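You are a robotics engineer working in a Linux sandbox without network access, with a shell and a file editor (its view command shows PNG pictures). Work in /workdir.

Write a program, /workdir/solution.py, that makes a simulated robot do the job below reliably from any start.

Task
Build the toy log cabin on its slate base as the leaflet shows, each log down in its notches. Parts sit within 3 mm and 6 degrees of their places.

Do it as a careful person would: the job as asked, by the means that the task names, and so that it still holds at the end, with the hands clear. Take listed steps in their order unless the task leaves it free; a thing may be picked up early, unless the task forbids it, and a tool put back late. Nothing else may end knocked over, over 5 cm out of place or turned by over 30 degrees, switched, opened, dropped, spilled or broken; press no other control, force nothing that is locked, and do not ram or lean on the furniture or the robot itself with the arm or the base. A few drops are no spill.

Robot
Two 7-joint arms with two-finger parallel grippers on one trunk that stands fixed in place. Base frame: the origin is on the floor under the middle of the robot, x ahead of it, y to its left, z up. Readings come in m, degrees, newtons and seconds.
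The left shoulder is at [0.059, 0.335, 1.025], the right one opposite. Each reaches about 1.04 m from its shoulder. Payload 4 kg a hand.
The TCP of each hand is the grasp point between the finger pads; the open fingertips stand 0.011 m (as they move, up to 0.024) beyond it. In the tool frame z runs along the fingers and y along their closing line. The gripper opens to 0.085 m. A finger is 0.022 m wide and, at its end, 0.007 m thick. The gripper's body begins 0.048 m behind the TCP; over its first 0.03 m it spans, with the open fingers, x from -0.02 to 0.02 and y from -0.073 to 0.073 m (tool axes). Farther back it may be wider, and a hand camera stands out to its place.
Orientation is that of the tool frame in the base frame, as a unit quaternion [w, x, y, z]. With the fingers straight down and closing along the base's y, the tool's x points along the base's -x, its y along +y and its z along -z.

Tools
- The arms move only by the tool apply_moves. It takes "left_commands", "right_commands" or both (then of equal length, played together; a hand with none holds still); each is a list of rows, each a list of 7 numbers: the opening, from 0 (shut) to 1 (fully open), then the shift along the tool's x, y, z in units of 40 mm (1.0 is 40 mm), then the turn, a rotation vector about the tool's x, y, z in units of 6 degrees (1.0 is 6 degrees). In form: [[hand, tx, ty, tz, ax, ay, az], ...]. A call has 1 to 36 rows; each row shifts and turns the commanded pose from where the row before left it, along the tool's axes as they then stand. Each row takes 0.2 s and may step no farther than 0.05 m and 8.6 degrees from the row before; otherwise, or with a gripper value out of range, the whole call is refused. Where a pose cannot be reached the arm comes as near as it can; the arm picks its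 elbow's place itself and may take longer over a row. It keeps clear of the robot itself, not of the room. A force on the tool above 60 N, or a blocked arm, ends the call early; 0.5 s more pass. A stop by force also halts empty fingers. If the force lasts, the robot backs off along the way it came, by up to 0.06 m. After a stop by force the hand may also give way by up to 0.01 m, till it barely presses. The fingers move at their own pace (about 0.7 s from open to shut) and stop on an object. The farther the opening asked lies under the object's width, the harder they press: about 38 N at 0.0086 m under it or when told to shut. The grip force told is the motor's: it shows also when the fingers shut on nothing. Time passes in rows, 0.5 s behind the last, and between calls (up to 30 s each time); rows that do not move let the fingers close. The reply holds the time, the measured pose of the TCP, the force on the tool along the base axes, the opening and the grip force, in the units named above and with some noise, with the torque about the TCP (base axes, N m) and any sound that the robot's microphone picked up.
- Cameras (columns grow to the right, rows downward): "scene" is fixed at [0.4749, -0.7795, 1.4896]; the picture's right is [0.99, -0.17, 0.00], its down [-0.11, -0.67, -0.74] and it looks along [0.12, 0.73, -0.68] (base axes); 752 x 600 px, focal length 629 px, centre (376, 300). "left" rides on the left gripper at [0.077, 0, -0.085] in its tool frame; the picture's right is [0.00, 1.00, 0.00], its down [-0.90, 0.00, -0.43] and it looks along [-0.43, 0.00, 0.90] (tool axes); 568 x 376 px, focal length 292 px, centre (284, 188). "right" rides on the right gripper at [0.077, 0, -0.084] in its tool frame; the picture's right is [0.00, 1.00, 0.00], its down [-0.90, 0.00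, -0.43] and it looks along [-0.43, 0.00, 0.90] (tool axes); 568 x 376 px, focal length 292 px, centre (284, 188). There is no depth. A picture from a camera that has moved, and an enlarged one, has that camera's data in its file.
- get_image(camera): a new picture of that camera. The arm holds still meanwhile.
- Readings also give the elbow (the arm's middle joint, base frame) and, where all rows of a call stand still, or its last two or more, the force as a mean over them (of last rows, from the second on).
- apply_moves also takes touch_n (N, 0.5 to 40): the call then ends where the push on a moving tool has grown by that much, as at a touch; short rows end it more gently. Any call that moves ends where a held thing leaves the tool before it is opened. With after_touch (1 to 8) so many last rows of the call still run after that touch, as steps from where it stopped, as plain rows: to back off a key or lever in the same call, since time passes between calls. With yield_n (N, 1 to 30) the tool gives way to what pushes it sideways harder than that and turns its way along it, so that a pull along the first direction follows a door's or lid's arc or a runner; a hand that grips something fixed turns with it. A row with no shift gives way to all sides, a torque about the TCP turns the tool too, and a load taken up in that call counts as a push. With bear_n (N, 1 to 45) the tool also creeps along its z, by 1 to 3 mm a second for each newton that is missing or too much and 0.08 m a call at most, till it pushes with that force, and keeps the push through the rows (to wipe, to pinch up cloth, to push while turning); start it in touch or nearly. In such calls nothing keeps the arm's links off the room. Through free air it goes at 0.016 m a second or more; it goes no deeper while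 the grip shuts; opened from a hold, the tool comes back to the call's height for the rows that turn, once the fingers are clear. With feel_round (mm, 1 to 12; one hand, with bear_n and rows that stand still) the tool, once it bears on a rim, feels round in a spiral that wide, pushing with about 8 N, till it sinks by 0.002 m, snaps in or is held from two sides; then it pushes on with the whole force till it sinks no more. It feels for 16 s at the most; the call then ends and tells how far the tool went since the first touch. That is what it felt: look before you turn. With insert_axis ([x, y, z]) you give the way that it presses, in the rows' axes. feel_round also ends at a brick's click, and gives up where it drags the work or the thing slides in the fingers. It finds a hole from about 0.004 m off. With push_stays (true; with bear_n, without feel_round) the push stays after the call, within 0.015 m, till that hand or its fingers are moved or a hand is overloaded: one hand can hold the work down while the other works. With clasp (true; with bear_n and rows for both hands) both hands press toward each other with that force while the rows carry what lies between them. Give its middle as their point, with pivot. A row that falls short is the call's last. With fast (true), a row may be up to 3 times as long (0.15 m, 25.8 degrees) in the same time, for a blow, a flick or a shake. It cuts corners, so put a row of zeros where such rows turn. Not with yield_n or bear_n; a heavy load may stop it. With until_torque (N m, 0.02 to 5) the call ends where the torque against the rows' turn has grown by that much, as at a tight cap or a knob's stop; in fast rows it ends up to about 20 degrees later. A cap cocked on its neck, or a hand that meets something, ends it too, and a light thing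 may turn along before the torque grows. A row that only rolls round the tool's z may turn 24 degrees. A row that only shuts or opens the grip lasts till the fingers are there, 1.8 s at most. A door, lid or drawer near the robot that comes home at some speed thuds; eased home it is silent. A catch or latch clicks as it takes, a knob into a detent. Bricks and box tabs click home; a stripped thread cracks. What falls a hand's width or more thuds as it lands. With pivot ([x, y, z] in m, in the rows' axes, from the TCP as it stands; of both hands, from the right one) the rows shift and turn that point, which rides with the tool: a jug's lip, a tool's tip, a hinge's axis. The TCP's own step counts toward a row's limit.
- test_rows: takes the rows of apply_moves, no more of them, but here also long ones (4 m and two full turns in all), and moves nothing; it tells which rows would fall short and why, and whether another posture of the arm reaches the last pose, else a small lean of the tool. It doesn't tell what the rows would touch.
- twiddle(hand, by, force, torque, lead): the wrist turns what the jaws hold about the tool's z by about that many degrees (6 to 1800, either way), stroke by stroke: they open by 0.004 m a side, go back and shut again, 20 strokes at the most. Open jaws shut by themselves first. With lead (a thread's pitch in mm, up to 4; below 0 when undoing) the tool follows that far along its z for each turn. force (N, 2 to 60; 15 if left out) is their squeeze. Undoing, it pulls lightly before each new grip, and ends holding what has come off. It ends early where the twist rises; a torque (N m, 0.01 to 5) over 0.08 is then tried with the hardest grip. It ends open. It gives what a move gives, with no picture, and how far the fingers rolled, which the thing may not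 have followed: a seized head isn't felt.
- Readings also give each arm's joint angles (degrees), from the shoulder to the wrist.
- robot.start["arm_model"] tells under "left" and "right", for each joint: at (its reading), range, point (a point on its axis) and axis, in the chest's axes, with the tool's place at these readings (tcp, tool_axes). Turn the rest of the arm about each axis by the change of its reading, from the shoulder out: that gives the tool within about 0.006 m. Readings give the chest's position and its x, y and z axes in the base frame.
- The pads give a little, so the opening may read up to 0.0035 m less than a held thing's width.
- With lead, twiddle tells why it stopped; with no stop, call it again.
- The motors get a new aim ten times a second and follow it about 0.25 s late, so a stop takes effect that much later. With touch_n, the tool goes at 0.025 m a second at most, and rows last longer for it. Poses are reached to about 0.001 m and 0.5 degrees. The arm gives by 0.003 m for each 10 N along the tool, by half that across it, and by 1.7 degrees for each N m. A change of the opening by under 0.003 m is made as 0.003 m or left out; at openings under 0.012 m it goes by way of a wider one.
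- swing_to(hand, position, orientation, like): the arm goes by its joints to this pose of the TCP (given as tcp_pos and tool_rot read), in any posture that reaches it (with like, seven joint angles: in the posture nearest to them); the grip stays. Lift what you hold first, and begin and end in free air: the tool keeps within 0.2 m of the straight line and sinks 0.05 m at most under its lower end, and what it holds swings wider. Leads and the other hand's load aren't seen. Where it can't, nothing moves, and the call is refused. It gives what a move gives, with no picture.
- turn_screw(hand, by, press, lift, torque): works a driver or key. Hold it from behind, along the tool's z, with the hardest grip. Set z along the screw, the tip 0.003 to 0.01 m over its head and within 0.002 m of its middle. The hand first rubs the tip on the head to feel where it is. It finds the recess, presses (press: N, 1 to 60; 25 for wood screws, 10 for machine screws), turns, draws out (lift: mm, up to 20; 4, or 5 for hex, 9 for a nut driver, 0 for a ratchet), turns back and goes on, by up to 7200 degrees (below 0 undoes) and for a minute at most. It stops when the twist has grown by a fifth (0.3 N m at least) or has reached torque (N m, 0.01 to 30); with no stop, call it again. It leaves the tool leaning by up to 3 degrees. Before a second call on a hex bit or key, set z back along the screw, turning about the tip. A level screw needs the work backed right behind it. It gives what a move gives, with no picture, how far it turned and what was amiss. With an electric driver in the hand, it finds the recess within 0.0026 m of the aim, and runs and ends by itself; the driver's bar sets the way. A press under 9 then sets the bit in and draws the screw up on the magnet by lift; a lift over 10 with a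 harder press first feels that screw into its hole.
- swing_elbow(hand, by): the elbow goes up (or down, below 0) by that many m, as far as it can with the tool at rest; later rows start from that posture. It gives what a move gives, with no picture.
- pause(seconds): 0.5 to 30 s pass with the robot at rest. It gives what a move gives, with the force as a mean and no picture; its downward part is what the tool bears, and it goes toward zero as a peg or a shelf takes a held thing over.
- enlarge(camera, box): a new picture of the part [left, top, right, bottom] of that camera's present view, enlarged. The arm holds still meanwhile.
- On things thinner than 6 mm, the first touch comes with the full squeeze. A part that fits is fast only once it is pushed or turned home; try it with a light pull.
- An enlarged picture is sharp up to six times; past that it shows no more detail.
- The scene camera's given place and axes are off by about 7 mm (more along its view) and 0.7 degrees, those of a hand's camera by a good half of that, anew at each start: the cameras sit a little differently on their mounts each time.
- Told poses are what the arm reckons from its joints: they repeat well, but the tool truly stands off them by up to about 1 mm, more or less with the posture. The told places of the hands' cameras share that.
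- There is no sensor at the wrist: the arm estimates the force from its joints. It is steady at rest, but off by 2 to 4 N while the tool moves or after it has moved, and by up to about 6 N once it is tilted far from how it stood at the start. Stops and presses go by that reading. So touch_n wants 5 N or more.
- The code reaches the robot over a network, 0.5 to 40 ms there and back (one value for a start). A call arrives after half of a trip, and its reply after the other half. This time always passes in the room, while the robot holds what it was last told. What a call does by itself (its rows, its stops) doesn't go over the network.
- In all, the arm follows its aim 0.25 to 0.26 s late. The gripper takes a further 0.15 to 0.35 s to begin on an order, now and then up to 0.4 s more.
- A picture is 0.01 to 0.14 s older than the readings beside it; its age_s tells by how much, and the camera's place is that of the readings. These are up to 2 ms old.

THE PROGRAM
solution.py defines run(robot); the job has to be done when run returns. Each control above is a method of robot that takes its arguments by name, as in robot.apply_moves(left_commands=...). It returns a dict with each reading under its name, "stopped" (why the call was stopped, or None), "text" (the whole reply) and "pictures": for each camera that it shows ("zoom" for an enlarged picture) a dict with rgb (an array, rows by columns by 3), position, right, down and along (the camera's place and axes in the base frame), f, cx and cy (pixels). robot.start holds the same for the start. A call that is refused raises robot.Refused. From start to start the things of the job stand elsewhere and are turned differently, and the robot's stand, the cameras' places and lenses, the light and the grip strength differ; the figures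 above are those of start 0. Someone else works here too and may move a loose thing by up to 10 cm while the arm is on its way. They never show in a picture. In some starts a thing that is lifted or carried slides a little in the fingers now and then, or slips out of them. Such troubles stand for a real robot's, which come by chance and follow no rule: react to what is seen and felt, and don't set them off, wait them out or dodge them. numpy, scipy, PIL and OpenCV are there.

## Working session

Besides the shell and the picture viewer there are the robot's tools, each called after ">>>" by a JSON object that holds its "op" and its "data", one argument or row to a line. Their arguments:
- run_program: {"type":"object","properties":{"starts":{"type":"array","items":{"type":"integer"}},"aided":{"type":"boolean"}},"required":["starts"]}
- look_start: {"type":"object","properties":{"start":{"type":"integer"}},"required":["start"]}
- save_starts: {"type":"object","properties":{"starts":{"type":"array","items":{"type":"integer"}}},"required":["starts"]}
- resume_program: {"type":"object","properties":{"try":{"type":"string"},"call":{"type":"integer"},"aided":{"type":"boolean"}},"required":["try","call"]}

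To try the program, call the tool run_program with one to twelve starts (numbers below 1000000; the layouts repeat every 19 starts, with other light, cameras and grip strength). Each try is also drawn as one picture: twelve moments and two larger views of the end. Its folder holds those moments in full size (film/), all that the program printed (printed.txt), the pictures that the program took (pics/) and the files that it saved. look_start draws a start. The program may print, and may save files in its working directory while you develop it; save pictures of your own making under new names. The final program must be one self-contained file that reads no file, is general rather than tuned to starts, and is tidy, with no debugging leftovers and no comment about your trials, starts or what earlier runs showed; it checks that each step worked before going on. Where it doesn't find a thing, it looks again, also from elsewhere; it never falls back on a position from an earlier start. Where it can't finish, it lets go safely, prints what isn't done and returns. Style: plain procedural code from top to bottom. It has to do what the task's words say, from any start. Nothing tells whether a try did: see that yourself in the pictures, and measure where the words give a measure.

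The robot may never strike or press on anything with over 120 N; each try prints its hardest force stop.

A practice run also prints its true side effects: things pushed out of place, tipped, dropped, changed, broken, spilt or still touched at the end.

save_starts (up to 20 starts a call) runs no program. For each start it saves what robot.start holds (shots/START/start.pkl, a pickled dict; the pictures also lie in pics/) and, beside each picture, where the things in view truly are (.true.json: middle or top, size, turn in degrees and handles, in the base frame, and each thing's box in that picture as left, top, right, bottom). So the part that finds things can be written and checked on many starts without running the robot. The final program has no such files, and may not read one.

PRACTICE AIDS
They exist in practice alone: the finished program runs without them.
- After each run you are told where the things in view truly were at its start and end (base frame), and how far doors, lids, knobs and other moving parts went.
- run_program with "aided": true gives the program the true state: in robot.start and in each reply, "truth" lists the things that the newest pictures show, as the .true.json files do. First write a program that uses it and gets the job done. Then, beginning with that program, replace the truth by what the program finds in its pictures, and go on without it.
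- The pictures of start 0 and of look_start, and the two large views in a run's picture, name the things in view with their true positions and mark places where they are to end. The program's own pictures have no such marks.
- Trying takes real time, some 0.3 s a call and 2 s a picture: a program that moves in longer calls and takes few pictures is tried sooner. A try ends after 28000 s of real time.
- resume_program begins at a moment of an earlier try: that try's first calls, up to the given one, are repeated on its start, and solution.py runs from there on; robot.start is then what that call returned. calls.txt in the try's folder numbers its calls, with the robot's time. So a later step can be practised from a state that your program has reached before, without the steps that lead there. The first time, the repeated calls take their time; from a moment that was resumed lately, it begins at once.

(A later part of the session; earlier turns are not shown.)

View /workdir/dev/m.png

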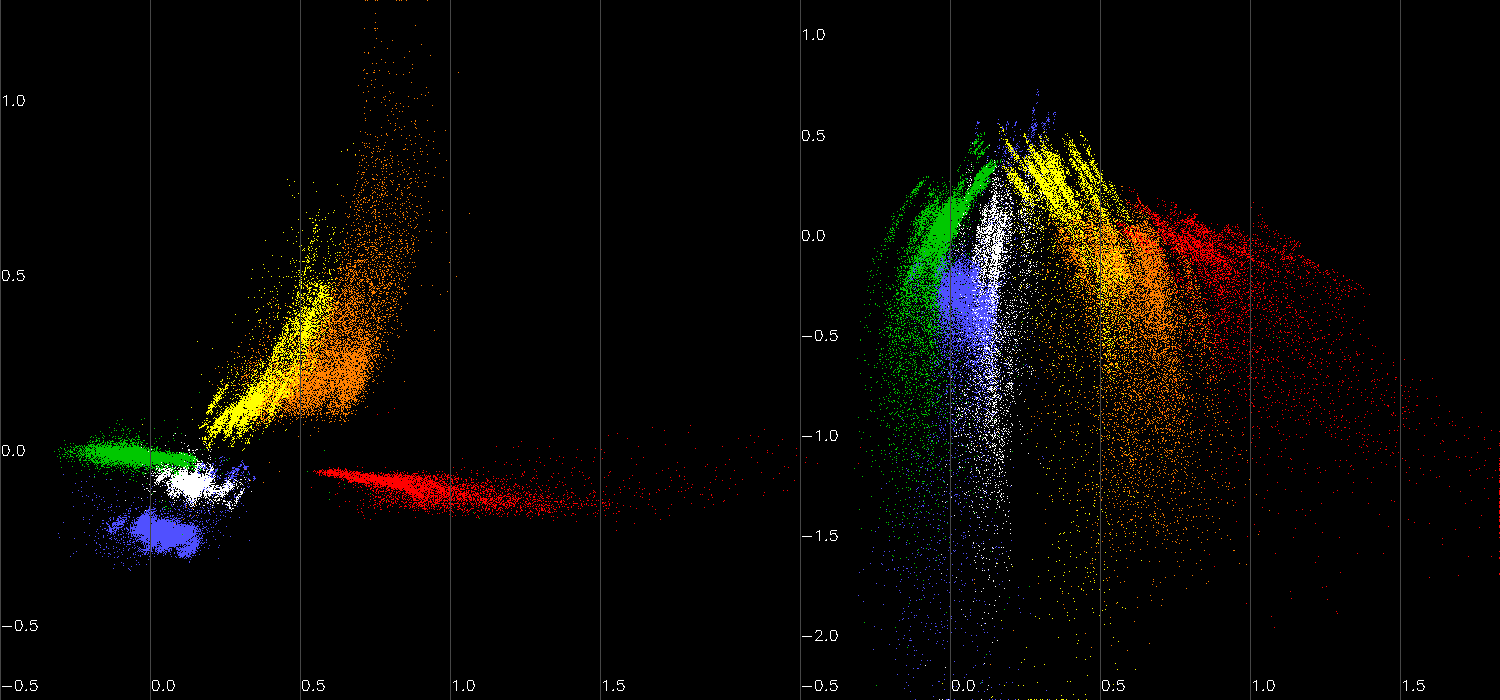

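```bash
cd /workdir && ls -la . src dev runs && cat src/a_geom.py
```

```text
.:
total 44
drwxr-xr-x  8 agent agent  4096 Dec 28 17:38 .
drwxr-xr-x 22 root  root   4096 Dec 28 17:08 ..
drwxr-xr-x  2 agent agent  4096 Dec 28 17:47 dev
drwxr-xr-x  2 agent agent  4096 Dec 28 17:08 pics
drwxr-xr-x  8 agent agent  4096 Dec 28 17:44 runs
drwxr-xr-x 21 agent agent  4096 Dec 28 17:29 shots
-rw-r--r--  1 agent agent 11391 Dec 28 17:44 solution.py
drwxr-xr-x  2 agent agent  4096 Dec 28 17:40 src
drwxr-xr-x  3 agent agent  4096 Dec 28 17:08 start0

dev:
total 2424
drwxr-xr-x 2 agent agent    4096 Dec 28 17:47 .
drwxr-xr-x 8 agent agent    4096 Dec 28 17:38 ..
-rw-r--r-- 1 agent agent    1398 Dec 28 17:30 lib0.py
-rw-r--r-- 1 agent agent    3145 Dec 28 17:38 lib1.py
-rw-r--r-- 1 agent agent   86015 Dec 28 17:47 m.png
-rw-r--r-- 1 agent agent  922726 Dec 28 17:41 m2.png
-rw-r--r-- 1 agent agent 1410960 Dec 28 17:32 m3.png
-rw-r--r-- 1 agent agent     421 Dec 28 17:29 mont.py
-rw-r--r-- 1 agent agent    1795 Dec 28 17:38 t1.py
-rw-r--r-- 1 agent agent    2318 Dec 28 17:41 t2.py
-rw-r--r-- 1 agent agent    6639 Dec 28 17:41 t3.py
-rw-r--r-- 1 agent agent    1100 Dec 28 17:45 t4.py
-rw-r--r-- 1 agent agent    2739 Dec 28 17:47 t5.py
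-rw-r--r-- 1 agent agent    2473 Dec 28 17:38 util.py
-rw-r--r-- 1 agent agent    2045 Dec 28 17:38 x1.py
-rw-r--r-- 1 agent agent    1282 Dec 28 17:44 x2.py

runs:
total 32
drwxr-xr-x 8 agent agent 4096 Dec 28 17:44 .
drwxr-xr-x 8 agent agent 4096 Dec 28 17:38 ..
drwxr-xr-x 3 agent agent 4096 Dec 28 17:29 002_start1
drwxr-xr-x 4 agent agent 4096 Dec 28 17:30 003_start0
drwxr-xr-x 4 agent agent 4096 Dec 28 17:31 004_start0
drwxr-xr-x 4 agent agent 4096 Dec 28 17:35 005_start0
drwxr-xr-x 4 agent agent 4096 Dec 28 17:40 006_start0
drwxr-xr-x 4 agent agent 4096 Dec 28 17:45 007_start0

src:
total 28
drwxr-xr-x 2 agent agent 4096 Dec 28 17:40 .
drwxr-xr-x 8 agent agent 4096 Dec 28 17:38 ..
-rw-r--r-- 1 agent agent 6964 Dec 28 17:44 a_geom.py
-rw-r--r-- 1 agent agent 9222 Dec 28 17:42 b_vision.py
"""Builds the toy log cabin on its slate base, course by course as the leaflet shows.

Parts are found by colour and then measured by fitting their solid models to the edges in the hand
cameras' pictures. Every part is measured again in the hand just above its place, set down by touch and
checked by eye. Lengths are in metres and angles in degrees unless a name says otherwise.
"""
import itertools

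import cv2
import numpy as np
from scipy.spatial import ConvexHull
from scipy.spatial.transform import Rotation

MM = 0.001


# ---------------------------------------------------------------- poses

def pose(x=0.0, y=0.0, z=0.0, yaw=0.0, pitch=0.0, roll=0.0):
    T = np.eye(4)
    T[:3, :3] = Rotation.from_euler('ZYX', [yaw, pitch, roll], degrees=True).as_matrix()
    T[:3, 3] = x, y, z
    return T


def nudge(step):
    """The pose for a shift and a rotation vector (radians)."""
    T = np.eye(4)
    T[:3, :3] = Rotation.from_rotvec(step[3:]).as_matrix()
    T[:3, 3] = step[:3]
    return T


def offset(A, B):
    """B as seen from A: a shift and a rotation vector (radians)."""
    D = inv(A) @ B
    return np.r_[D[:3, 3], Rotation.from_matrix(D[:3, :3]).as_rotvec()]


def inv(T):
    out = np.eye(4)
    out[:3, :3] = T[:3, :3].T
    out[:3, 3] = -T[:3, :3].T @ T[:3, 3]
    return out


def moved(T, points):
    return points @ T[:3, :3].T + T[:3, 3]


def shifted(T, by):
    out = T.copy()
    out[:3, 3] += by
    return out


def heading(T):
    return np.degrees(np.arctan2(T[1, 0], T[0, 0]))


def slant(T):
    return np.degrees(np.arccos(np.clip(T[2, 2], -1, 1)))


def spread(x, y, z, about_x, about_y, about_z):
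    """How far a pose may be off, from millimetres and degrees."""
    return np.r_[np.array([x, y, z]) * MM, np.radians([about_x, about_y, about_z])]


# ---------------------------------------------------------------- solid models (given in millimetres)

def solid(points, paint):
    points = np.array(points, float) * MM
    planes = []
    for plane in ConvexHull(points).equations:
        if not any(plane[:3] @ other[:3] > 1 - 1e-8 for other in planes):
            planes.append(plane)
    return {'points': points, 'planes': np.array(planes), 'paint': paint}


def block(xs, ys, zs, paint):
    return solid(list(itertools.product(xs, ys, zs)), paint)


def shape(solids, spacing=3.5 * MM):
    """A thing made of convex solids, with points along its edges."""
    rows = []
    for piece in solids:
        points, planes = piece['points'], piece['planes']
        on = np.abs(points @ planes[:, :3].T + planes[:, 3]) < 1e-7
        for i, j in itertools.combinations(range(len(planes)), 2):
            ends = points[on[:, i] & on[:, j]]
            if len(ends) < 2 or piece['paint'] == 'blind':
                continue
            a = ends[np.argmax(np.linalg.norm(ends - ends[0], axis=1))]
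            b = ends[np.argmax(np.linalg.norm(ends - a, axis=1))]
            length = np.linalg.norm(b - a)
            count = max(1, int(length / spacing))
            for t in (np.arange(count) + 0.5) / count:
                rows.append(np.r_[a + t * (b - a), (b - a) / length, planes[i, :3], planes[j, :3]])
    return {'solids': solids, 'edges': np.array(rows).reshape(-1, 12),
            'points': np.vstack([piece['points'] for piece in solids])}


LOG_RADIUS, LOG_HEIGHT, NOTCH = 13.6, 24.0, 28.0
WALL_X, WALL_Y = 65.0, 45.0
SLATE, RIDGE, SLOPE = 16.0, 57.0, 28.0


def log_solids(length, notches, x=0.0, across=False, lowest=-LOG_HEIGHT / 2):
    def section(top):
        limit = np.arcsin(top / LOG_RADIUS)
        angles = np.linspace(-limit, limit, 8 if top > LOG_HEIGHT / 3 else 4)
        return [(side * LOG_RADIUS * np.cos(a), max(lowest, LOG_RADIUS * np.sin(a))) for a in angles for side in (-1, 1)]

    cuts = [-length / 2] + [n + side * NOTCH / 2 for n in notches for side in (-1, 1)] + [length / 2]
    solids = []
    for k in range(len(cuts) - 1):
        outline = section(LOG_HEIGHT / 4 if k % 2 else LOG_HEIGHT / 2)
        solids.append(solid([(x + w, c, z) if across else (c, w, z) for c in cuts[k:k + 2] for w, z in outline], 'log'))
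    return solids


def base_solids():
    """The origin is on top of the slate under the cabin's middle; x points to the chimney, y to the back."""
    solids = [block((-114.5, 144.5), (-94.5, 94.5), (-SLATE, 0), 'slate'), block((126, 131), (-26, 26), (0, 7), 'stone')]
    for side in (-1, 1):
        solids.append(block((80, 131), (side * 26, side * 31), (0, 7), 'stone'))
        solids += log_solids(154, (-WALL_Y, WALL_Y), side * WALL_X, True, 0.0)
    return solids


def gable_solids():
    def plank(outline):
        return solid([(x, y, z) for x, z in outline for y in (-13.2, 13.2)], 'gable')

    c, s = np.cos(np.radians(SLOPE)), np.sin(np.radians(SLOPE))
    solids = [plank([(0, RIDGE)] + list(itertools.product((-77, 77), (6, RIDGE - 77 * s / c)))),
              plank(itertools.product((-31, 31), (0, 6))), block((-8, 8), (-13.4, 13.4), (20, 38), 'black')]
    for side in (-1, 1):
        solids.append(plank(itertools.product((side * 59, side * 77), (0, 6))))
        solids.append(plank([(side * (a * c + h * s), RIDGE - a * s + h * c) for a in (80, 87.5) for h in (0, 6)]))
    return solids


def roof_solids():
    ribs = [block((-33.4, 33.4), (y - 6, y + 6), (4, 15.5), 'roof') for y in (-70, 0, 70)]
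    return [block((-39.5, 39.5), (-88, 88), (0, 4), 'roof')] + ribs


def chimney_solids():
    return [block((-22.3, 22.3), (-25, 25), (0, 50), 'stone'), block((-3.2, 22.3), (-15, 15), (50, 142), 'stone'),
            block((2, 17), (-9, 9), (142, 142.2), 'black')]


SHAPES = {'base': shape(base_solids()), 'gable': shape(gable_solids()), 'roof': shape(roof_solids()),
          'chimney': shape(chimney_solids()), 'stub log': shape(log_solids(64, (0,))),
          'long log': shape(log_solids(194, (-WALL_X, WALL_X))), 'short log': shape(log_solids(154, (-WALL_Y, WALL_Y)))}

FULL_OPENING = 0.085


def fingertip(opening):
    """How far the fingertips stand beyond the TCP: they swing forward as they close."""
    return np.sqrt(0.057 ** 2 - (opening / 2 - 0.0057) ** 2) - 0.0327


def finger_shape(opening):
    """The pads with their plates; the knuckles behind them only hide things."""
    tip, half = fingertip(opening) / MM, opening / 2 / MM
    outline = [(side * x, tip + z) for side in (-1, 1) for x, z in ((10.9, -37.3), (10.9, -4), (9.7, -1.2), (6.9, 0))]
    solids = []
    for side in (-1, 1):
        for depths, paint in (((0.15, 1.65), 'pad'), ((1.65, 6.9), 'plate')):
            solids.append(solid([(x, side * (half + y), z) for x, z in outline for y in depths], paint))
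        solids.append(block((-6, 6), (side * (half + 7), side * (half + 13)), (tip - 40, tip - 11), 'blind'))
        knuckle = ((half + 1, tip - 39), (half + 32, tip - 42), (5, -75), (50, -85))
        solids.append(solid([(x, side * y, z) for x in (-19, 19) for y, z in knuckle], 'blind'))
    return shape(solids, 2 * MM)
```

```bash
cd /workdir && cat src/b_vision.py && cat dev/lib1.py && cat dev/util.py
```

```text
# ---------------------------------------------------------------- fitting models to pictures
#
# A link is one adjustable pose. A body is a shape at the end of a chain of links, and a view is a picture
# taken from the end of such a chain.

def link(T):
    return {'T': T.copy()}


def whole(chain):
    T = np.eye(4)
    for part in chain:
        T = T @ part['T']
    return T


def camera_pose(picture):
    T = np.eye(4)
    T[:3, :3] = Rotation.from_matrix(np.c_[picture['right'], picture['down'], picture['along']]).as_matrix()
    T[:3, 3] = picture['position']
    return T


def make_view(picture, chain, riders=()):
    """The tones are brightness, red against green and yellow against blue. Riders are the hand and its load."""
    rgb = cv2.GaussianBlur(np.asarray(picture['rgb'], np.float32), (0, 0), 0.6)
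    r, g, b = rgb.transpose(2, 0, 1)
    return {'tones': np.dstack([(r + g + b) / 3, r - g, (r + g) / 2 - b]).astype(np.float32), 'chain': chain,
            'f': picture['f'], 'centre': np.array([picture['cx'], picture['cy']]) - 0.5,
            'size': np.array(rgb.shape[1::-1]), 'riders': list(riders)}


def pixels(view, seen):
    return view['centre'] + view['f'] * seen[..., :2] / np.maximum(seen[..., 2:], 1e-3)


def tones_at(view, where):
    flat = where.reshape(-1, 2).astype(np.float32)
    grid = np.resize(flat, (-(-len(flat) // 1024) * 1024, 2)).reshape(-1, 1024, 2)
    values = cv2.remap(view['tones'], grid, None, cv2.INTER_LINEAR, borderMode=cv2.BORDER_REPLICATE)
    return values.reshape(-1, 3)[:len(flat)].reshape(*where.shape[:-1], 3)


def cast(view, bodies, where):
    """What the models put at these pixels: depth, surface normal, paint and the body's number."""
    rays = np.c_[(where - view['centre']) / view['f'], np.ones(len(where))]
    depth, normal = np.full(len(rays), 9.0), np.zeros((len(rays), 3))
    paint, owner = np.full(len(rays), 'table', 'U6'), np.full(len(rays), -1)
    to_camera = inv(whole(view['chain']))
    for number, body in enumerate(bodies):
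        T = to_camera @ whole(body['chain'])
        eye = inv(T)[:3, 3]
        for piece in body['shape']['solids']:
            corners = pixels(view, moved(T, piece['points']))
            near = np.flatnonzero(((where >= corners.min(0)) & (where <= corners.max(0))).all(1))
            if not len(near):
                continue
            normals = piece['planes'][:, :3] @ T[:3, :3].T
            rate = rays[near] @ normals.T
            reach = -(piece['planes'][:, :3] @ eye + piece['planes'][:, 3]) / np.where(np.abs(rate) < 1e-12, 1e-12, rate)
            enters = np.where(rate < 0, reach, -9.0)
            first = enters.max(1)
            hit = (first <= np.where(rate < 0, 9.0, reach).min(1)) & (first > 0) & (first < depth[near])
            near = near[hit]
            depth[near], normal[near] = first[hit], normals[enters[hit].argmax(1)]
            paint[near], owner[near] = piece['paint'], number
    return depth, normal, paint, owner


def outline(view, bodies, wanted):
    """The points on the wanted bodies' edges that should show as edges in this view."""
    bodies = bodies + view['riders']
    to_camera = inv(whole(view['chain']))
    rows = [np.zeros((0, 10))]
    for number, body in enumerate(bodies):
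        if not any(body is other for other in wanted):
            continue
        T, edges = to_camera @ whole(body['chain']), body['shape']['edges']
        seen = moved(T, edges[:, :3])
        faces = [(edges[:, k:k + 3] @ T[:3, :3].T * seen).sum(1) < 0 for k in (6, 9)]
        sharp = (edges[:, 6:9] * edges[:, 9:12]).sum(1) < 0.75
        at = pixels(view, seen)
        keep = ((faces[0] != faces[1]) | (faces[0] & sharp)) & (seen[:, 2] > 0.03)
        keep &= ((at > 3) & (at < view['size'] - 4)).all(1)
        along = pixels(view, seen + 1e-4 * edges[:, 3:6] @ T[:3, :3].T) - at
        length = np.linalg.norm(along, axis=1)
        keep &= length > 0.25e-4 * view['f'] / np.maximum(seen[:, 2], 1e-3)
        across = np.c_[-along[:, 1], along[:, 0]] / np.maximum(length, 1e-9)[:, None]
        rows.append(np.c_[np.full(len(at), number), edges[:, :3], at, across, seen[:, 2], np.zeros(len(at))][keep])
    rows = np.vstack(rows)
    at, across = rows[:, 4:6], rows[:, 6:8]
    hits = cast(view, bodies, np.vstack([at, at + 1.3 * across, at - 1.3 * across, at + 4 * across, at - 4 * across]))
    depth, normal, paint, _ = [part.reshape(5, len(at), *part.shape[1:]) for part in hits]
    rows[:, 9] = paint[1] != paint[2]
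    differs = (paint[1] != paint[2]) | ((normal[1] * normal[2]).sum(1) < 0.75) | (np.abs(depth[1] - depth[2]) > 5 * MM)
    hidden = (depth[0] < rows[:, 8] - 0.4 * MM) | ((paint == 'blind') & (depth < rows[:, 8])).any(0)
    rows = rows[differs & ~hidden]
    return {'view': view, 'bodies': bodies, 'owner': rows[:, 0].astype(int), 'local': rows[:, 1:4], 'at': rows[:, 4:6],
            'across': rows[:, 6:8], 'coloured': rows[:, 9] > 0}


def scan(marks, reach):
    """Adds how strong an edge the picture has across each mark, every half pixel, and the strongest peaks."""
    steps = np.arange(-reach - 1, reach + 1.01, 0.5)
    across = marks['across'][:, None, None]
    along = across[..., ::-1] * [1, -1]
    where = marks['at'][:, None, None] + steps[None, :, None, None] * across + np.arange(-2, 3)[None, None, :, None] * along
    tones = tones_at(marks['view'], where).mean(2) if len(where) else np.zeros((0, len(steps), 3))
    weights = np.where(marks['coloured'][:, None, None], [0.7, 2.0, 1.4], [1.0, 1.0, 0.7])
    strength = np.linalg.norm((tones[:, 2:] - tones[:, :-2]) * weights, axis=2)
    left, middle, right = strength[:, :-2], strength[:, 1:-1], strength[:, 2:]
    contrast = middle / (tones[:, 2:-2, 0] + 15)
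    peaks = np.where((middle > left) & (middle >= right), contrast, 0.0)
    place = steps[2:-2] + 0.25 * np.clip((right - left) / np.maximum(2 * middle - left - right, 1e-9), -1, 1)
    best = np.argsort(-peaks, axis=1)[:, :5]
    marks.update(steps=steps[2:-2], strength=clearness(contrast), peak_at=np.take_along_axis(place, best, 1),
                 peak=clearness(np.take_along_axis(peaks, best, 1)))
    return marks


def clearness(strength):
    return strength ** 2 / (strength ** 2 + 0.09 ** 2)


def slopes(marks, links):
    """Where the marks now lie along their scan lines, and how that changes with each link."""
    view = marks['view']
    camera = whole(view['chain'])
    world = np.zeros((len(marks['at']), 3))
    numbers = np.unique(marks['owner'])
    for number in numbers:
        mine = marks['owner'] == number
        world[mine] = moved(whole(marks['bodies'][number]['chain']), marks['local'][mine])
    seen = moved(inv(camera), world)
    now = ((pixels(view, seen) - marks['at']) * marks['across']).sum(1)
    pull = np.c_[marks['across'], -(marks['across'] * seen[:, :2]).sum(1) / seen[:, 2]] * (view['f'] / seen[:, 2:])
    pull = pull @ camera[:3, :3].T
    J = np.zeros((len(world), 6 * len(links)))
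    chains = [(view['chain'], np.ones(len(world), bool), -1)]
    chains += [(marks['bodies'][number]['chain'], marks['owner'] == number, 1) for number in numbers]
    for chain, mine, sign in chains:
        for depth, part in enumerate(chain):
            for k in [k for k, other in enumerate(links) if other is part]:
                T = whole(chain[:depth + 1])
                J[mine, 6 * k:6 * k + 3] += sign * pull[mine] @ T[:3, :3]
                J[mine, 6 * k + 3:6 * k + 6] += sign * np.cross(world[mine] - T[:3, 3], pull[mine]) @ T[:3, :3]
    return now, J


def fit(views, bodies, wanted, free, reaches=(6, 3)):
    """Adjusts the free links, given as (link, expected pose, spread), till the models' edges meet the pictures'.

    Returns the spread that is left for each link."""
    links = [item[0] for item in free]
    stiffness = 1 / np.maximum(np.concatenate([item[2] for item in free]), 1e-7) ** 2
    H = np.diag(stiffness)
    for reach in reaches:
        scans = [scan(outline(view, bodies, wanted), reach) for view in views]
        for width in np.geomspace(reach / 2, 0.7, 6):
            H = np.diag(stiffness)
            g = -stiffness * np.concatenate([offset(expected, part['T']) for part, expected, _ in free])
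            for marks in scans:
                now, J = slopes(marks, links)
                miss = marks['peak_at'] - now[:, None]
                share = marks['peak'] ** 2 * np.exp(-0.5 * (miss / width) ** 2)
                share /= share.sum(1, keepdims=True) + 0.15
                H += (J.T * share.sum(1)) @ J / 1.5 ** 2
                g += J.T @ (share * miss).sum(1) / 1.5 ** 2
            step = np.linalg.solve(H, g)
            for k, part in enumerate(links):
                part['T'] = part['T'] @ nudge(step[6 * k:6 * k + 6])
    return np.sqrt(np.diag(np.linalg.inv(H))).reshape(-1, 6)


def support(views, bodies, body):
    """The share of the body's edges that the pictures confirm, and the number of points looked at."""
    found = []
    for view in views:
        marks = scan(outline(view, bodies, [body]), 3)
        found.extend((marks['peak'] * (np.abs(marks['peak_at']) < 1.2)).max(1, initial=0) > 0.3)
    return (float(np.mean(found)) if found else 0.0), len(found)

SIDE = {'left': 1, 'right': -1}
DOWN = pose(roll=180)
S = {}
def tool_pose(place, lean=(0, 0), spin=0.0):
    T = nudge(np.r_[place, np.radians([lean[1], -lean[0], 0])])
    return T @ pose(yaw=spin) @ DOWN
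def bearing(hand, T):
    z = T[:3, 2]
    flat = np.hypot(z[0], z[1])
    lean = z[:2] / max(flat, 1e-9) * np.degrees(np.arctan2(flat, -z[2]))
    spin = heading(inv(tool_pose([0, 0, 0], lean)) @ T) * -1
    spin = SIDE[hand] * ((SIDE[hand] * spin + 215) % 360 - 215)
    return np.r_[T[:3, 3], lean, spin]
def reading(hand):
    r = S['r']; q = r[hand + '_tool_rot']; T = np.eye(4)
    T[:3, :3] = Rotation.from_quat([*q[1:], q[0]]).as_matrix(); T[:3, 3] = r[hand + '_tcp_pos']
    return T
def rows_along(hand, start, goals, opening, step=0.045, turn=8.0):
    rows = []; T = start
    for goal in goals:
        a, b = bearing(hand, T), bearing(hand, goal)
        n = int(max(1, np.ceil(np.linalg.norm((b - a)[:3]) / step), np.ceil((np.linalg.norm((b - a)[3:5]) + abs((b - a)[5])) / turn)))
        for k in range(1, n + 1):
            c = a + (b - a) * k / n
            N = tool_pose(c[:3], c[3:5], c[5]); d = offset(T, N); T = N
            rows.append([float(v) for v in (opening / 0.085, *(d[:3] / 0.04), *(np.degrees(d[3:]) / 6))])
    return rows
def fmt(v): return '[' + ' '.join('%.2f' % x for x in np.r_[v[:3] * 1000, np.degrees(v[3:])]) + ']'
def go(robot, hand, goal, opening=0.085, step=0.045, still=0, say=True, **kw):
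    rows = rows_along(hand, reading(hand), [goal], opening, step) + [[opening / 0.085, 0, 0, 0, 0, 0, 0]] * still
    for i in range(0, len(rows), 36):
        S['r'] = robot.apply_moves(**{hand + '_commands': rows[i:i + 36]}, **kw)
    r = S['r']
    if say: print(hand, 'err', fmt(offset(goal, reading(hand))), r['stopped'], np.round(r[hand + '_joint angles']).astype(int).tolist(), r[hand + '_gripper_width'], r[hand + '_grip_force'], r[hand + '_contact_force'])
def proj(pic, P):
    d = np.array(P) - pic['position']; z = d @ pic['along']
    return pic['cx'] + pic['f'] * (d @ pic['right']) / z, pic['cy'] + pic['f'] * (d @ pic['down']) / z, z
LOG = []
def snap(robot, hand, tag='', box=None):
    import pickle
    r = robot.enlarge(camera=hand, box=box) if box else robot.get_image(camera=hand)
    pic = r['pictures']['zoom' if box else hand]
    LOG.append(dict(pic=pic, hand=hand, tag=tag, tool=reading(hand) if hand != 'scene' else None, width=S['r'].get(hand + '_gripper_width'), truth=r.get('truth')))
    pickle.dump(LOG, open('log.pkl', 'wb'))
    return pic
def zoom(robot, cam, pic, P, half, tag=''):
    u, v, z = proj(pic, P); H, W = pic['rgb'].shape[:2]
    w = half * pic['f'] / z; h = w * H / W
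    snap(robot, cam, tag + ' zoom', [int(max(0, u - w)), int(max(0, v - h)), int(min(W, u + w)), int(min(H, v + h))])
def view(robot, h, target, dist, lean, spin, zooms=(), tag='', opening=0.085):
    T = tool_pose([0, 0, 0], lean, spin); R = T[:3, :3]
    T[:3, 3] = np.array(target) - R @ np.array([-0.43, 0, 0.903]) * dist - R @ np.array([0.077, 0, -0.085])
    go(robot, h, T, opening)
    pic = snap(robot, h, tag)
    for P, half in zooms: zoom(robot, h, pic, P, half, tag)
import json, glob, sys, pickle, time
from PIL import Image
def load_pic(path):
    path = path[:-4] if path.endswith('.png') else path
    p = json.load(open(path + '.json'))
    for k in ('position', 'right', 'down', 'along'): p[k] = np.array(p[k])
    p['rgb'] = np.array(Image.open(path + '.png').convert('RGB'))
    return p
def overlay(pic, view, bodies, wanted=None, k=2, gamma=0.7):
    im = (255 * (np.asarray(pic['rgb']) / 255) ** gamma).astype(np.uint8)
    im = cv2.resize(im, None, fx=k, fy=k, interpolation=cv2.INTER_CUBIC)
    m = scan(outline(view, bodies, wanted if wanted is not None else bodies + view['riders']), 3)
    ok = (m['peak'] * (np.abs(m['peak_at']) < 1.2)).max(1, initial=0) > 0.3
    for a, o in zip(m['at'], ok):
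        cv2.circle(im, tuple(int(v) for v in ((a + 0.5) * k - 0.5) * 16), 18, (0, 255, 0) if o else (255, 0, 255), -1, cv2.LINE_AA, 4)
    return im
def montage(ims, cols, path='dev/m.png'):
    h = max(i.shape[0] for i in ims); w = max(i.shape[1] for i in ims)
    M = np.zeros((h * ((len(ims) + cols - 1) // cols), w * cols, 3), np.uint8)
    for n, i in enumerate(ims): M[n // cols * h:n // cols * h + i.shape[0], n % cols * w:n % cols * w + i.shape[1]] = i
    Image.fromarray(M).save(path)
def fmt(v): return '[' + ' '.join('%.2f' % x for x in np.r_[v[:3] * 1000, np.degrees(v[3:])]) + ']'
def ortho(pic, view, T, xs, ys, k=6, grid=10):
    # plane z=0 of pose T, extents in mm, k px per mm
    X, Y = np.meshgrid(np.arange(xs[0], xs[1], 1 / k), np.arange(ys[1], ys[0], -1 / k))
    P = np.stack([X, Y, 0 * X], -1) * MM
    uv = pixels(view, moved(inv(whole(view['chain'])) @ T, P)).astype(np.float32)
    im = cv2.remap((255 * (np.asarray(pic['rgb']) / 255) ** 0.7).astype(np.uint8), uv, None, cv2.INTER_CUBIC)
    o = im.copy()
    for x in range(-(-xs[0] // grid) * grid, xs[1], grid):
        cv2.line(o, (int((x - xs[0]) * k), 0), (int((x - xs[0]) * k), im.shape[0]), (255, 255, 0), 1); cv2.putText(im, str(x), (int((x - xs[0]) * k) + 2, 12), 0, 0.4, (255, 255, 255)); cv2.putText(o, str(x), (int((x - xs[0]) * k) + 2, 12), 0, 0.4, (255, 255, 255))
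    for y in range(-(-ys[0] // grid) * grid, ys[1], grid):
        cv2.line(o, (0, int((ys[1] - y) * k)), (im.shape[1], int((ys[1] - y) * k)), (255, 255, 0), 1); cv2.putText(im, str(y), (0, int((ys[1] - y) * k) - 2), 0, 0.4, (255, 255, 255)); cv2.putText(o, str(y), (0, int((ys[1] - y) * k) - 2), 0, 0.4, (255, 255, 255))
    return cv2.addWeighted(im, 0.7, o, 0.3, 0)
```

View /workdir/start0/pics/000_scene.png

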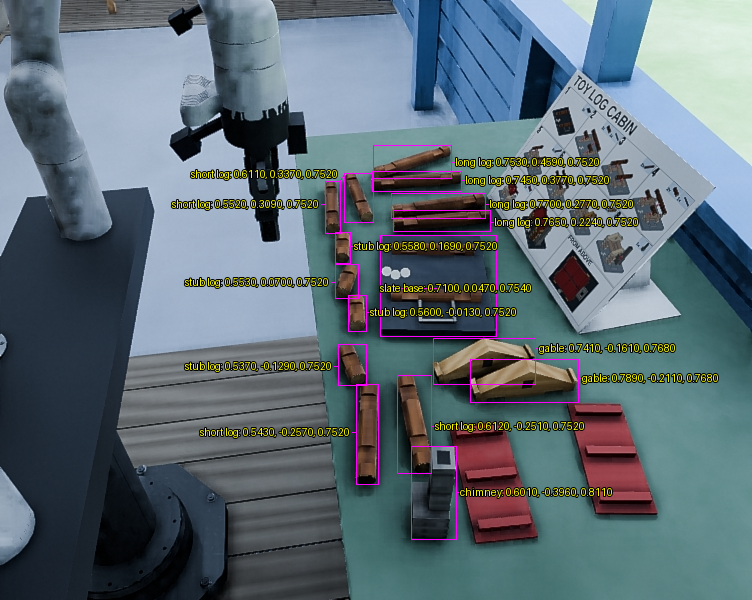

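```bash
cd /workdir && cat dev/x1.py dev/x2.py dev/t4.py dev/t5.py; ls runs/*/pics | head -120; python3 -c "
import pickle
s=pickle.load(open('shots/0/start.pkl','rb'))
print(s.keys()); print(s['arm_model']['left'])"
```

```text
def run(robot):
    S['r'] = robot.start
    snap(robot, 'left', 'start'); snap(robot, 'right', 'start')
    go(robot, 'left', tool_pose([0.5, 0.4, 1.05], (10, 0), 0))
    go(robot, 'right', tool_pose([0.5, -0.2, 1.05], (10, 0), 0))
    B = (0.71, 0.047, 0.756)
    view(robot, 'right', B, 0.28, (25, 10), 0, tag='base')
    view(robot, 'right', B, 0.22, (25, 15), 90, tag='base')
    view(robot, 'right', B, 0.22, (25, 15), -70, tag='base')
    view(robot, 'right', B, 0.22, (45, 10), 20, tag='base')
    G = (0.789, -0.211, 0.768); F = (0.82, -0.37, 0.745); C = (0.601, -0.396, 0.81)
    view(robot, 'right', G, 0.22, (25, 0), 0, [(G, 0.14)], 'gable')
    view(robot, 'right', G, 0.22, (20, 30), -90, [(G, 0.10)], 'gable')
    view(robot, 'right', G, 0.22, (20, -20), 90, [(G, 0.10)], 'gable')
    view(robot, 'right', F, 0.25, (28, 0), 0, [(F, 0.11)], 'roof')
    view(robot, 'right', F, 0.22, (25, -20), 90, [(F, 0.08)], 'roof')
    view(robot, 'right', F, 0.30, (35, 0), -90, [(F, 0.11)], 'roof')
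    view(robot, 'right', C, 0.28, (25, 0), 0, [(C, 0.06)], 'chimney')
    view(robot, 'right', C, 0.28, (0, 20), -90, [(C, 0.11)], 'chimney')
    view(robot, 'right', C, 0.28, (-10, 0), 0, [(C, 0.11)], 'chimney')
    T = tool_pose([0.70, -0.5, 0.95], (25, 0), 0)
    for w in (0.085, 0.07, 0.045, 0.027, 0.01):
        go(robot, 'right', T, w, still=4); snap(robot, 'right', 'fingers'); snap(robot, 'right', 'fingers zoom', [142, 188, 426, 376])
    print('zero rows and small steps')
    T = tool_pose([0.70, -0.3, 0.92], (25, 0), 0)
    go(robot, 'right', T)
    for k in range(3):
        S['r'] = robot.apply_moves(right_commands=[[1, 0, 0, 0, 0, 0, 0]]); print(fmt(offset(T, reading('right'))))
    for k in range(6):
        S['r'] = robot.apply_moves(right_commands=[[1, 0.0125, 0, 0, 0, 0, 0]]); print(fmt(offset(T, reading('right'))))
    for k in range(4):
        go(robot, 'right', T)
    for k in range(4):
        go(robot, 'right', shifted(T, [0, 0, 0.03]), step=0.01, still=1)
        go(robot, 'right', T, step=0.01, still=1)
def tr(name, P):
    th = [t for t in LOG[-1]['truth'] if t['name'] == name]
    t = min(th, key=lambda t: np.hypot(*np.subtract(t['centre'][:2], P[:2]))); print('   truth', t['centre'], t['yaw'], t['tilt'], t['size'])
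def run(robot):
    S['r'] = robot.start
    go(robot, 'left', tool_pose([0.55, 0.3, 1.0], (20, 0), 0))
    snap(robot, 'left', 'start')
    for P, alpha, beta, deep in [(pose(0.765, 0.224, 0.752, -1), 20, 0, 0.006), (pose(0.770, 0.277, 0.752, 4), 20, 18, 0.004), (pose(0.745, 0.377, 0.752, -1), 20, 11, 0.004), (pose(0.753, 0.459, 0.752, 21), 5, 25, 0.003)]:
        G = P @ pose(roll=beta) @ pose(pitch=-alpha) @ DOWN @ pose(z=deep - fingertip(0.027))
        go(robot, 'left', G @ pose(z=-0.06), 0.04, say=False)
        go(robot, 'left', G, 0.04, step=0.01, touch_n=8)
        snap(robot, 'left', 'before')
        go(robot, 'left', G, 0.0, still=4)
        go(robot, 'left', shifted(G, [0, 0, 0.04]), 0.0, step=0.01)
        snap(robot, 'left', 'held'); tr('long log', P[:3, 3])
        go(robot, 'left', shifted(G, [0, 0, -0.003]), 0.0, step=0.005, touch_n=6)
        G = reading('left')
        go(robot, 'left', G, 0.04, still=3)
        go(robot, 'left', G @ pose(z=-0.06), 0.04, say=False)
        snap(robot, 'left', 'after'); tr('long log', P[:3, 3])
for f in ['src/a_geom.py','src/b_vision.py','dev/util.py']: exec(open(f).read())
L=pickle.load(open('runs/007_start0/log.pkl','rb'))
told=inv(L[0]['tool'])@camera_pose(L[0]['pic'])
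told=told@nudge(np.mean([offset(told,inv(l['tool'])@camera_pose(l['pic'])) for l in L],0));mount=link(told@nudge(spread(-3.3,1.1,-9.7,.23,-.2,.13)))
ims=[]
for l,(alpha,beta,deep) in zip([l for l in L if l['tag']=='held'],[(20,0,.006),(20,18,.004),(20,11,.004),(5,25,.003)]):
    t=link(camera_pose(l['pic'])@inv(told))
    G=inv(pose(roll=beta)@pose(pitch=-alpha)@pose(roll=180)@pose(z=deep-fingertip(0.027)))
    g=link(G);fl=link(np.eye(4));b={'shape':SHAPES['long log'],'chain':[t,g]};f={'shape':finger_shape(l['width']),'chain':[t,fl]}
    v=make_view(l['pic'],[t,mount],[f,b])
    s=fit([v],[],[b,f],[(g,G,spread(4,1,3,5,3,1)),(fl,np.eye(4),spread(1,1,1,.5,.5,.5))],(8,4,3))
    print(fmt(offset(G,g['T'])),fmt(s[0]),fmt(offset(np.eye(4),fl['T'])),support([v],[],b),support([v],[],f), whole(b['chain'])[:3,3].round(4),round(slant(whole(b['chain'])),2))
    ims.append(overlay(l['pic'],v,[],k=1.4))
montage(ims,2)
for f in ['src/a_geom.py','src/b_vision.py','dev/util.py']: exec(open(f).read())
cols={'table':(0,200,0),'log':(255,128,0),'gable':(255,255,0),'slate':(80,80,255),'stone':(255,255,255),'roof':(255,0,0)}
P=np.zeros((700,1500,3),np.uint8);st={k:[] for k in cols}
for s in range(19):
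  d=pickle.load(open(f'shots/{s}/start.pkl','rb'))
  th={(t['name'],tuple(t['centre'])):t for c in ('scene','left','right') for t in json.load(open(f'shots/{s}/pics/000_{c}.true.json'))['things']}
  bodies=[]
  for t in th.values():
    n=t['name'];T=pose(*t['centre'][:2],0.752 if 'log' in n else 0.74,t['yaw'])
    if n=='slate base': T=T@pose(-0.015,0,0.016);n='base'
    bodies.append({'shape':SHAPES[n],'chain':[link(T)]})
  for h in ('left','right'):
    pic=d['pictures'][h];q=d[h+'_tool_rot'];T=np.eye(4);T[:3,:3]=Rotation.from_quat([*q[1:],q[0]]).as_matrix();T[:3,3]=d[h+'_tcp_pos']
    t=link(T);told=inv(T)@camera_pose(pic);m=link(told);fb={'shape':finger_shape(0.085),'chain':[t]}
    v=make_view(pic,[t,m],[fb])
    fit([v],bodies,bodies+[fb],[(m,told,spread(3,3,7,.4,.4,.4))],(12,8,4))
    uv=np.stack(np.meshgrid(np.arange(0,568,2.),np.arange(0,376,2.)),-1)
    dep,_,paint,_=cast(v,bodies+[fb],uv.reshape(-1,2));paint=paint.reshape(uv.shape[:2])
    C=whole(v['chain']);ray=np.dstack([(uv-v['centre'])/v['f'],np.ones(uv.shape[:2])])@C[:3,:3].T;W=C[:3,3]+ray*((0.74-C[2,3])/ray[...,2:])
    rgb=cv2.GaussianBlur(pic['rgb'].astype(np.float32),(0,0),1.2)[::2,::2];lg=np.log(rgb+8)
    on=(W[...,0]>0.53)&(W[...,0]<0.87)&(W[...,1]>-0.55)&(W[...,1]<0.55)
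    tb=(paint=='table')&on;ref=np.median(lg[tb],0);lg=lg-ref
    F=np.dstack([lg.mean(2),lg[...,0]-lg[...,1],lg[...,1]-lg[...,2]])
    paint[(paint=='table')&on&(F[...,1]>0.5)&(W[...,1]<-0.27)&(W[...,0]>0.66)]='roof';paint[(paint=='table')&~on]='x'
    if h=='left' and s%2==0: print(s,np.exp(ref).round(),fmt(offset(told,m['T'])))
    for k,c in cols.items():
        f=F[cv2.erode((paint==k).astype(np.uint8),np.ones((3,3)))>0]
        if len(f)<30: continue
        st[k].append(np.median(f,0));f=f[np.random.randint(len(f),size=300)]
        for x,y in(((f[:,1]+.5)*300,(1.3-f[:,2])*350),(800+(f[:,1]+.5)*300,(1.2-f[:,0])*200)):
            P[np.clip(y.astype(int),0,699),np.clip(x.astype(int),0,1499)]=c
for k in st: print(k,np.min(st[k],0).round(2),np.median(st[k],0).round(2),np.max(st[k],0).round(2))
for a in np.arange(-.5,2,.5):
    for o in(0,800): cv2.line(P,(int(o+(a+.5)*300),0),(int(o+(a+.5)*300),700),(70,70,70));cv2.putText(P,str(a),(int(o+(a+.5)*300),690),0,.5,(255,255,255))
for b in np.arange(-2,1.5,.5):
    cv2.putText(P,str(b),(0,int((1.3-b)*350)),0,.5,(255,255,255));cv2.putText(P,str(b),(800,int((1.2-b)*200)),0,.5,(255,255,255))
Image.fromarray(P).save('dev/m.png')
runs/002_start1/pics:
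000_left.json
000_left.png
000_right.json
000_right.png
000_scene.json
000_scene.png

runs/003_start0/pics:
000_left.json
000_left.png
000_right.json
000_right.png
000_scene.json
000_scene.png
003_left.json
003_left.png
004_zoom.json
004_zoom.png
007_left.json
007_left.png

runs/004_start0/pics:
000_left.json
000_left.png
000_right.json
000_right.png
000_scene.json
000_scene.png
003_left.json
003_left.png
004_zoom.json
004_zoom.png
005_zoom.json
005_zoom.png
006_zoom.json
006_zoom.png
007_zoom.json
007_zoom.png
008_zoom.json
008_zoom.png
009_zoom.json
009_zoom.png
011_zoom.json
011_zoom.png
012_zoom.json
012_zoom.png
013_zoom.json
013_zoom.png
014_zoom.json
014_zoom.png
015_zoom.json
015_zoom.png
016_zoom.json
016_zoom.png
018_left.json
018_left.png
019_zoom.json
019_zoom.png
020_zoom.json
020_zoom.png
021_zoom.json
021_zoom.png
022_zoom.json
022_zoom.png
023_zoom.json
023_zoom.png
024_scene.json
024_scene.png
025_zoom.json
025_zoom.png
026_zoom.json
026_zoom.png
027_zoom.json
027_zoom.png
028_zoom.json
028_zoom.png
029_zoom.json
029_zoom.png
030_zoom.json
030_zoom.png
031_zoom.json
031_zoom.png

runs/005_start0/pics:
000_left.json
000_left.png
000_right.json
000_right.png
000_scene.json
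000_scene.png
004_zoom.json
004_zoom.png
005_zoom.json
005_zoom.png
006_zoom.json
006_zoom.png
010_left.json
010_left.png
012_left.json
012_left.png
013_zoom.json
013_zoom.png
015_left.json
015_left.png
018_left.json
018_left.png
020_left.json
020_left.png
023_left.json
023_left.png
025_left.json
025_left.png
026_zoom.json
026_zoom.png
028_left.json
028_left.png
029_zoom.json
029_zoom.png
030_zoom.json
dict_keys(['stopped', 'text', 't', 'left_tcp_pos', 'left_tool_rot', 'left_contact_force', 'left_torque', 'left_gripper_width', 'left_grip_force', 'left_joint angles', 'left_elbow', 'right_tcp_pos', 'right_tool_rot', 'right_contact_force', 'right_torque', 'right_gripper_width', 'right_grip_force', 'right_joint angles', 'right_elbow', 'chest position', 'chest axes', 'pictures', 'arm_model'])
{'at': [-7.12, 15.1, -38.87, 86.69, 9.49, 81.57, 147.82], 'range': [[-175.0, 175.0], [-126.0, 126.0], [-175.0, 175.0], [2.0, 145.0], [-175.0, 175.0], [-117.0, 117.0], [-175.0, 175.0]], 'point': [[0.06, 0.33, -0.1284], [0.0593, 0.3353, 0.0], [0.1129, 0.3485, 0.2031], [0.1641, 0.3498, 0.4073], [0.3354, 0.2346, 0.3777], [0.424, 0.1787, 0.3622], [0.4238, 0.1785, 0.1947]], 'axis': [[0.0, 0.0, -1.0], [-0.1239, 0.9923, 0.0], [0.2585, 0.0323, 0.9655], [0.5047, 0.8477, -0.1634], [0.8373, -0.5267, -0.1468], [0.5325, 0.8465, -0.0003], [-0.0003, -0.0002, -1.0]], 'slides': [False, False, False, False, False, False, False], 'tcp': [0.4238, 0.1785, 0.0527], 'tool_axes': [[-1.0, -0.0002, 0.0003], [-0.0002, 1.0, -0.0002], [-0.0003, -0.0002, -1.0]]}
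```

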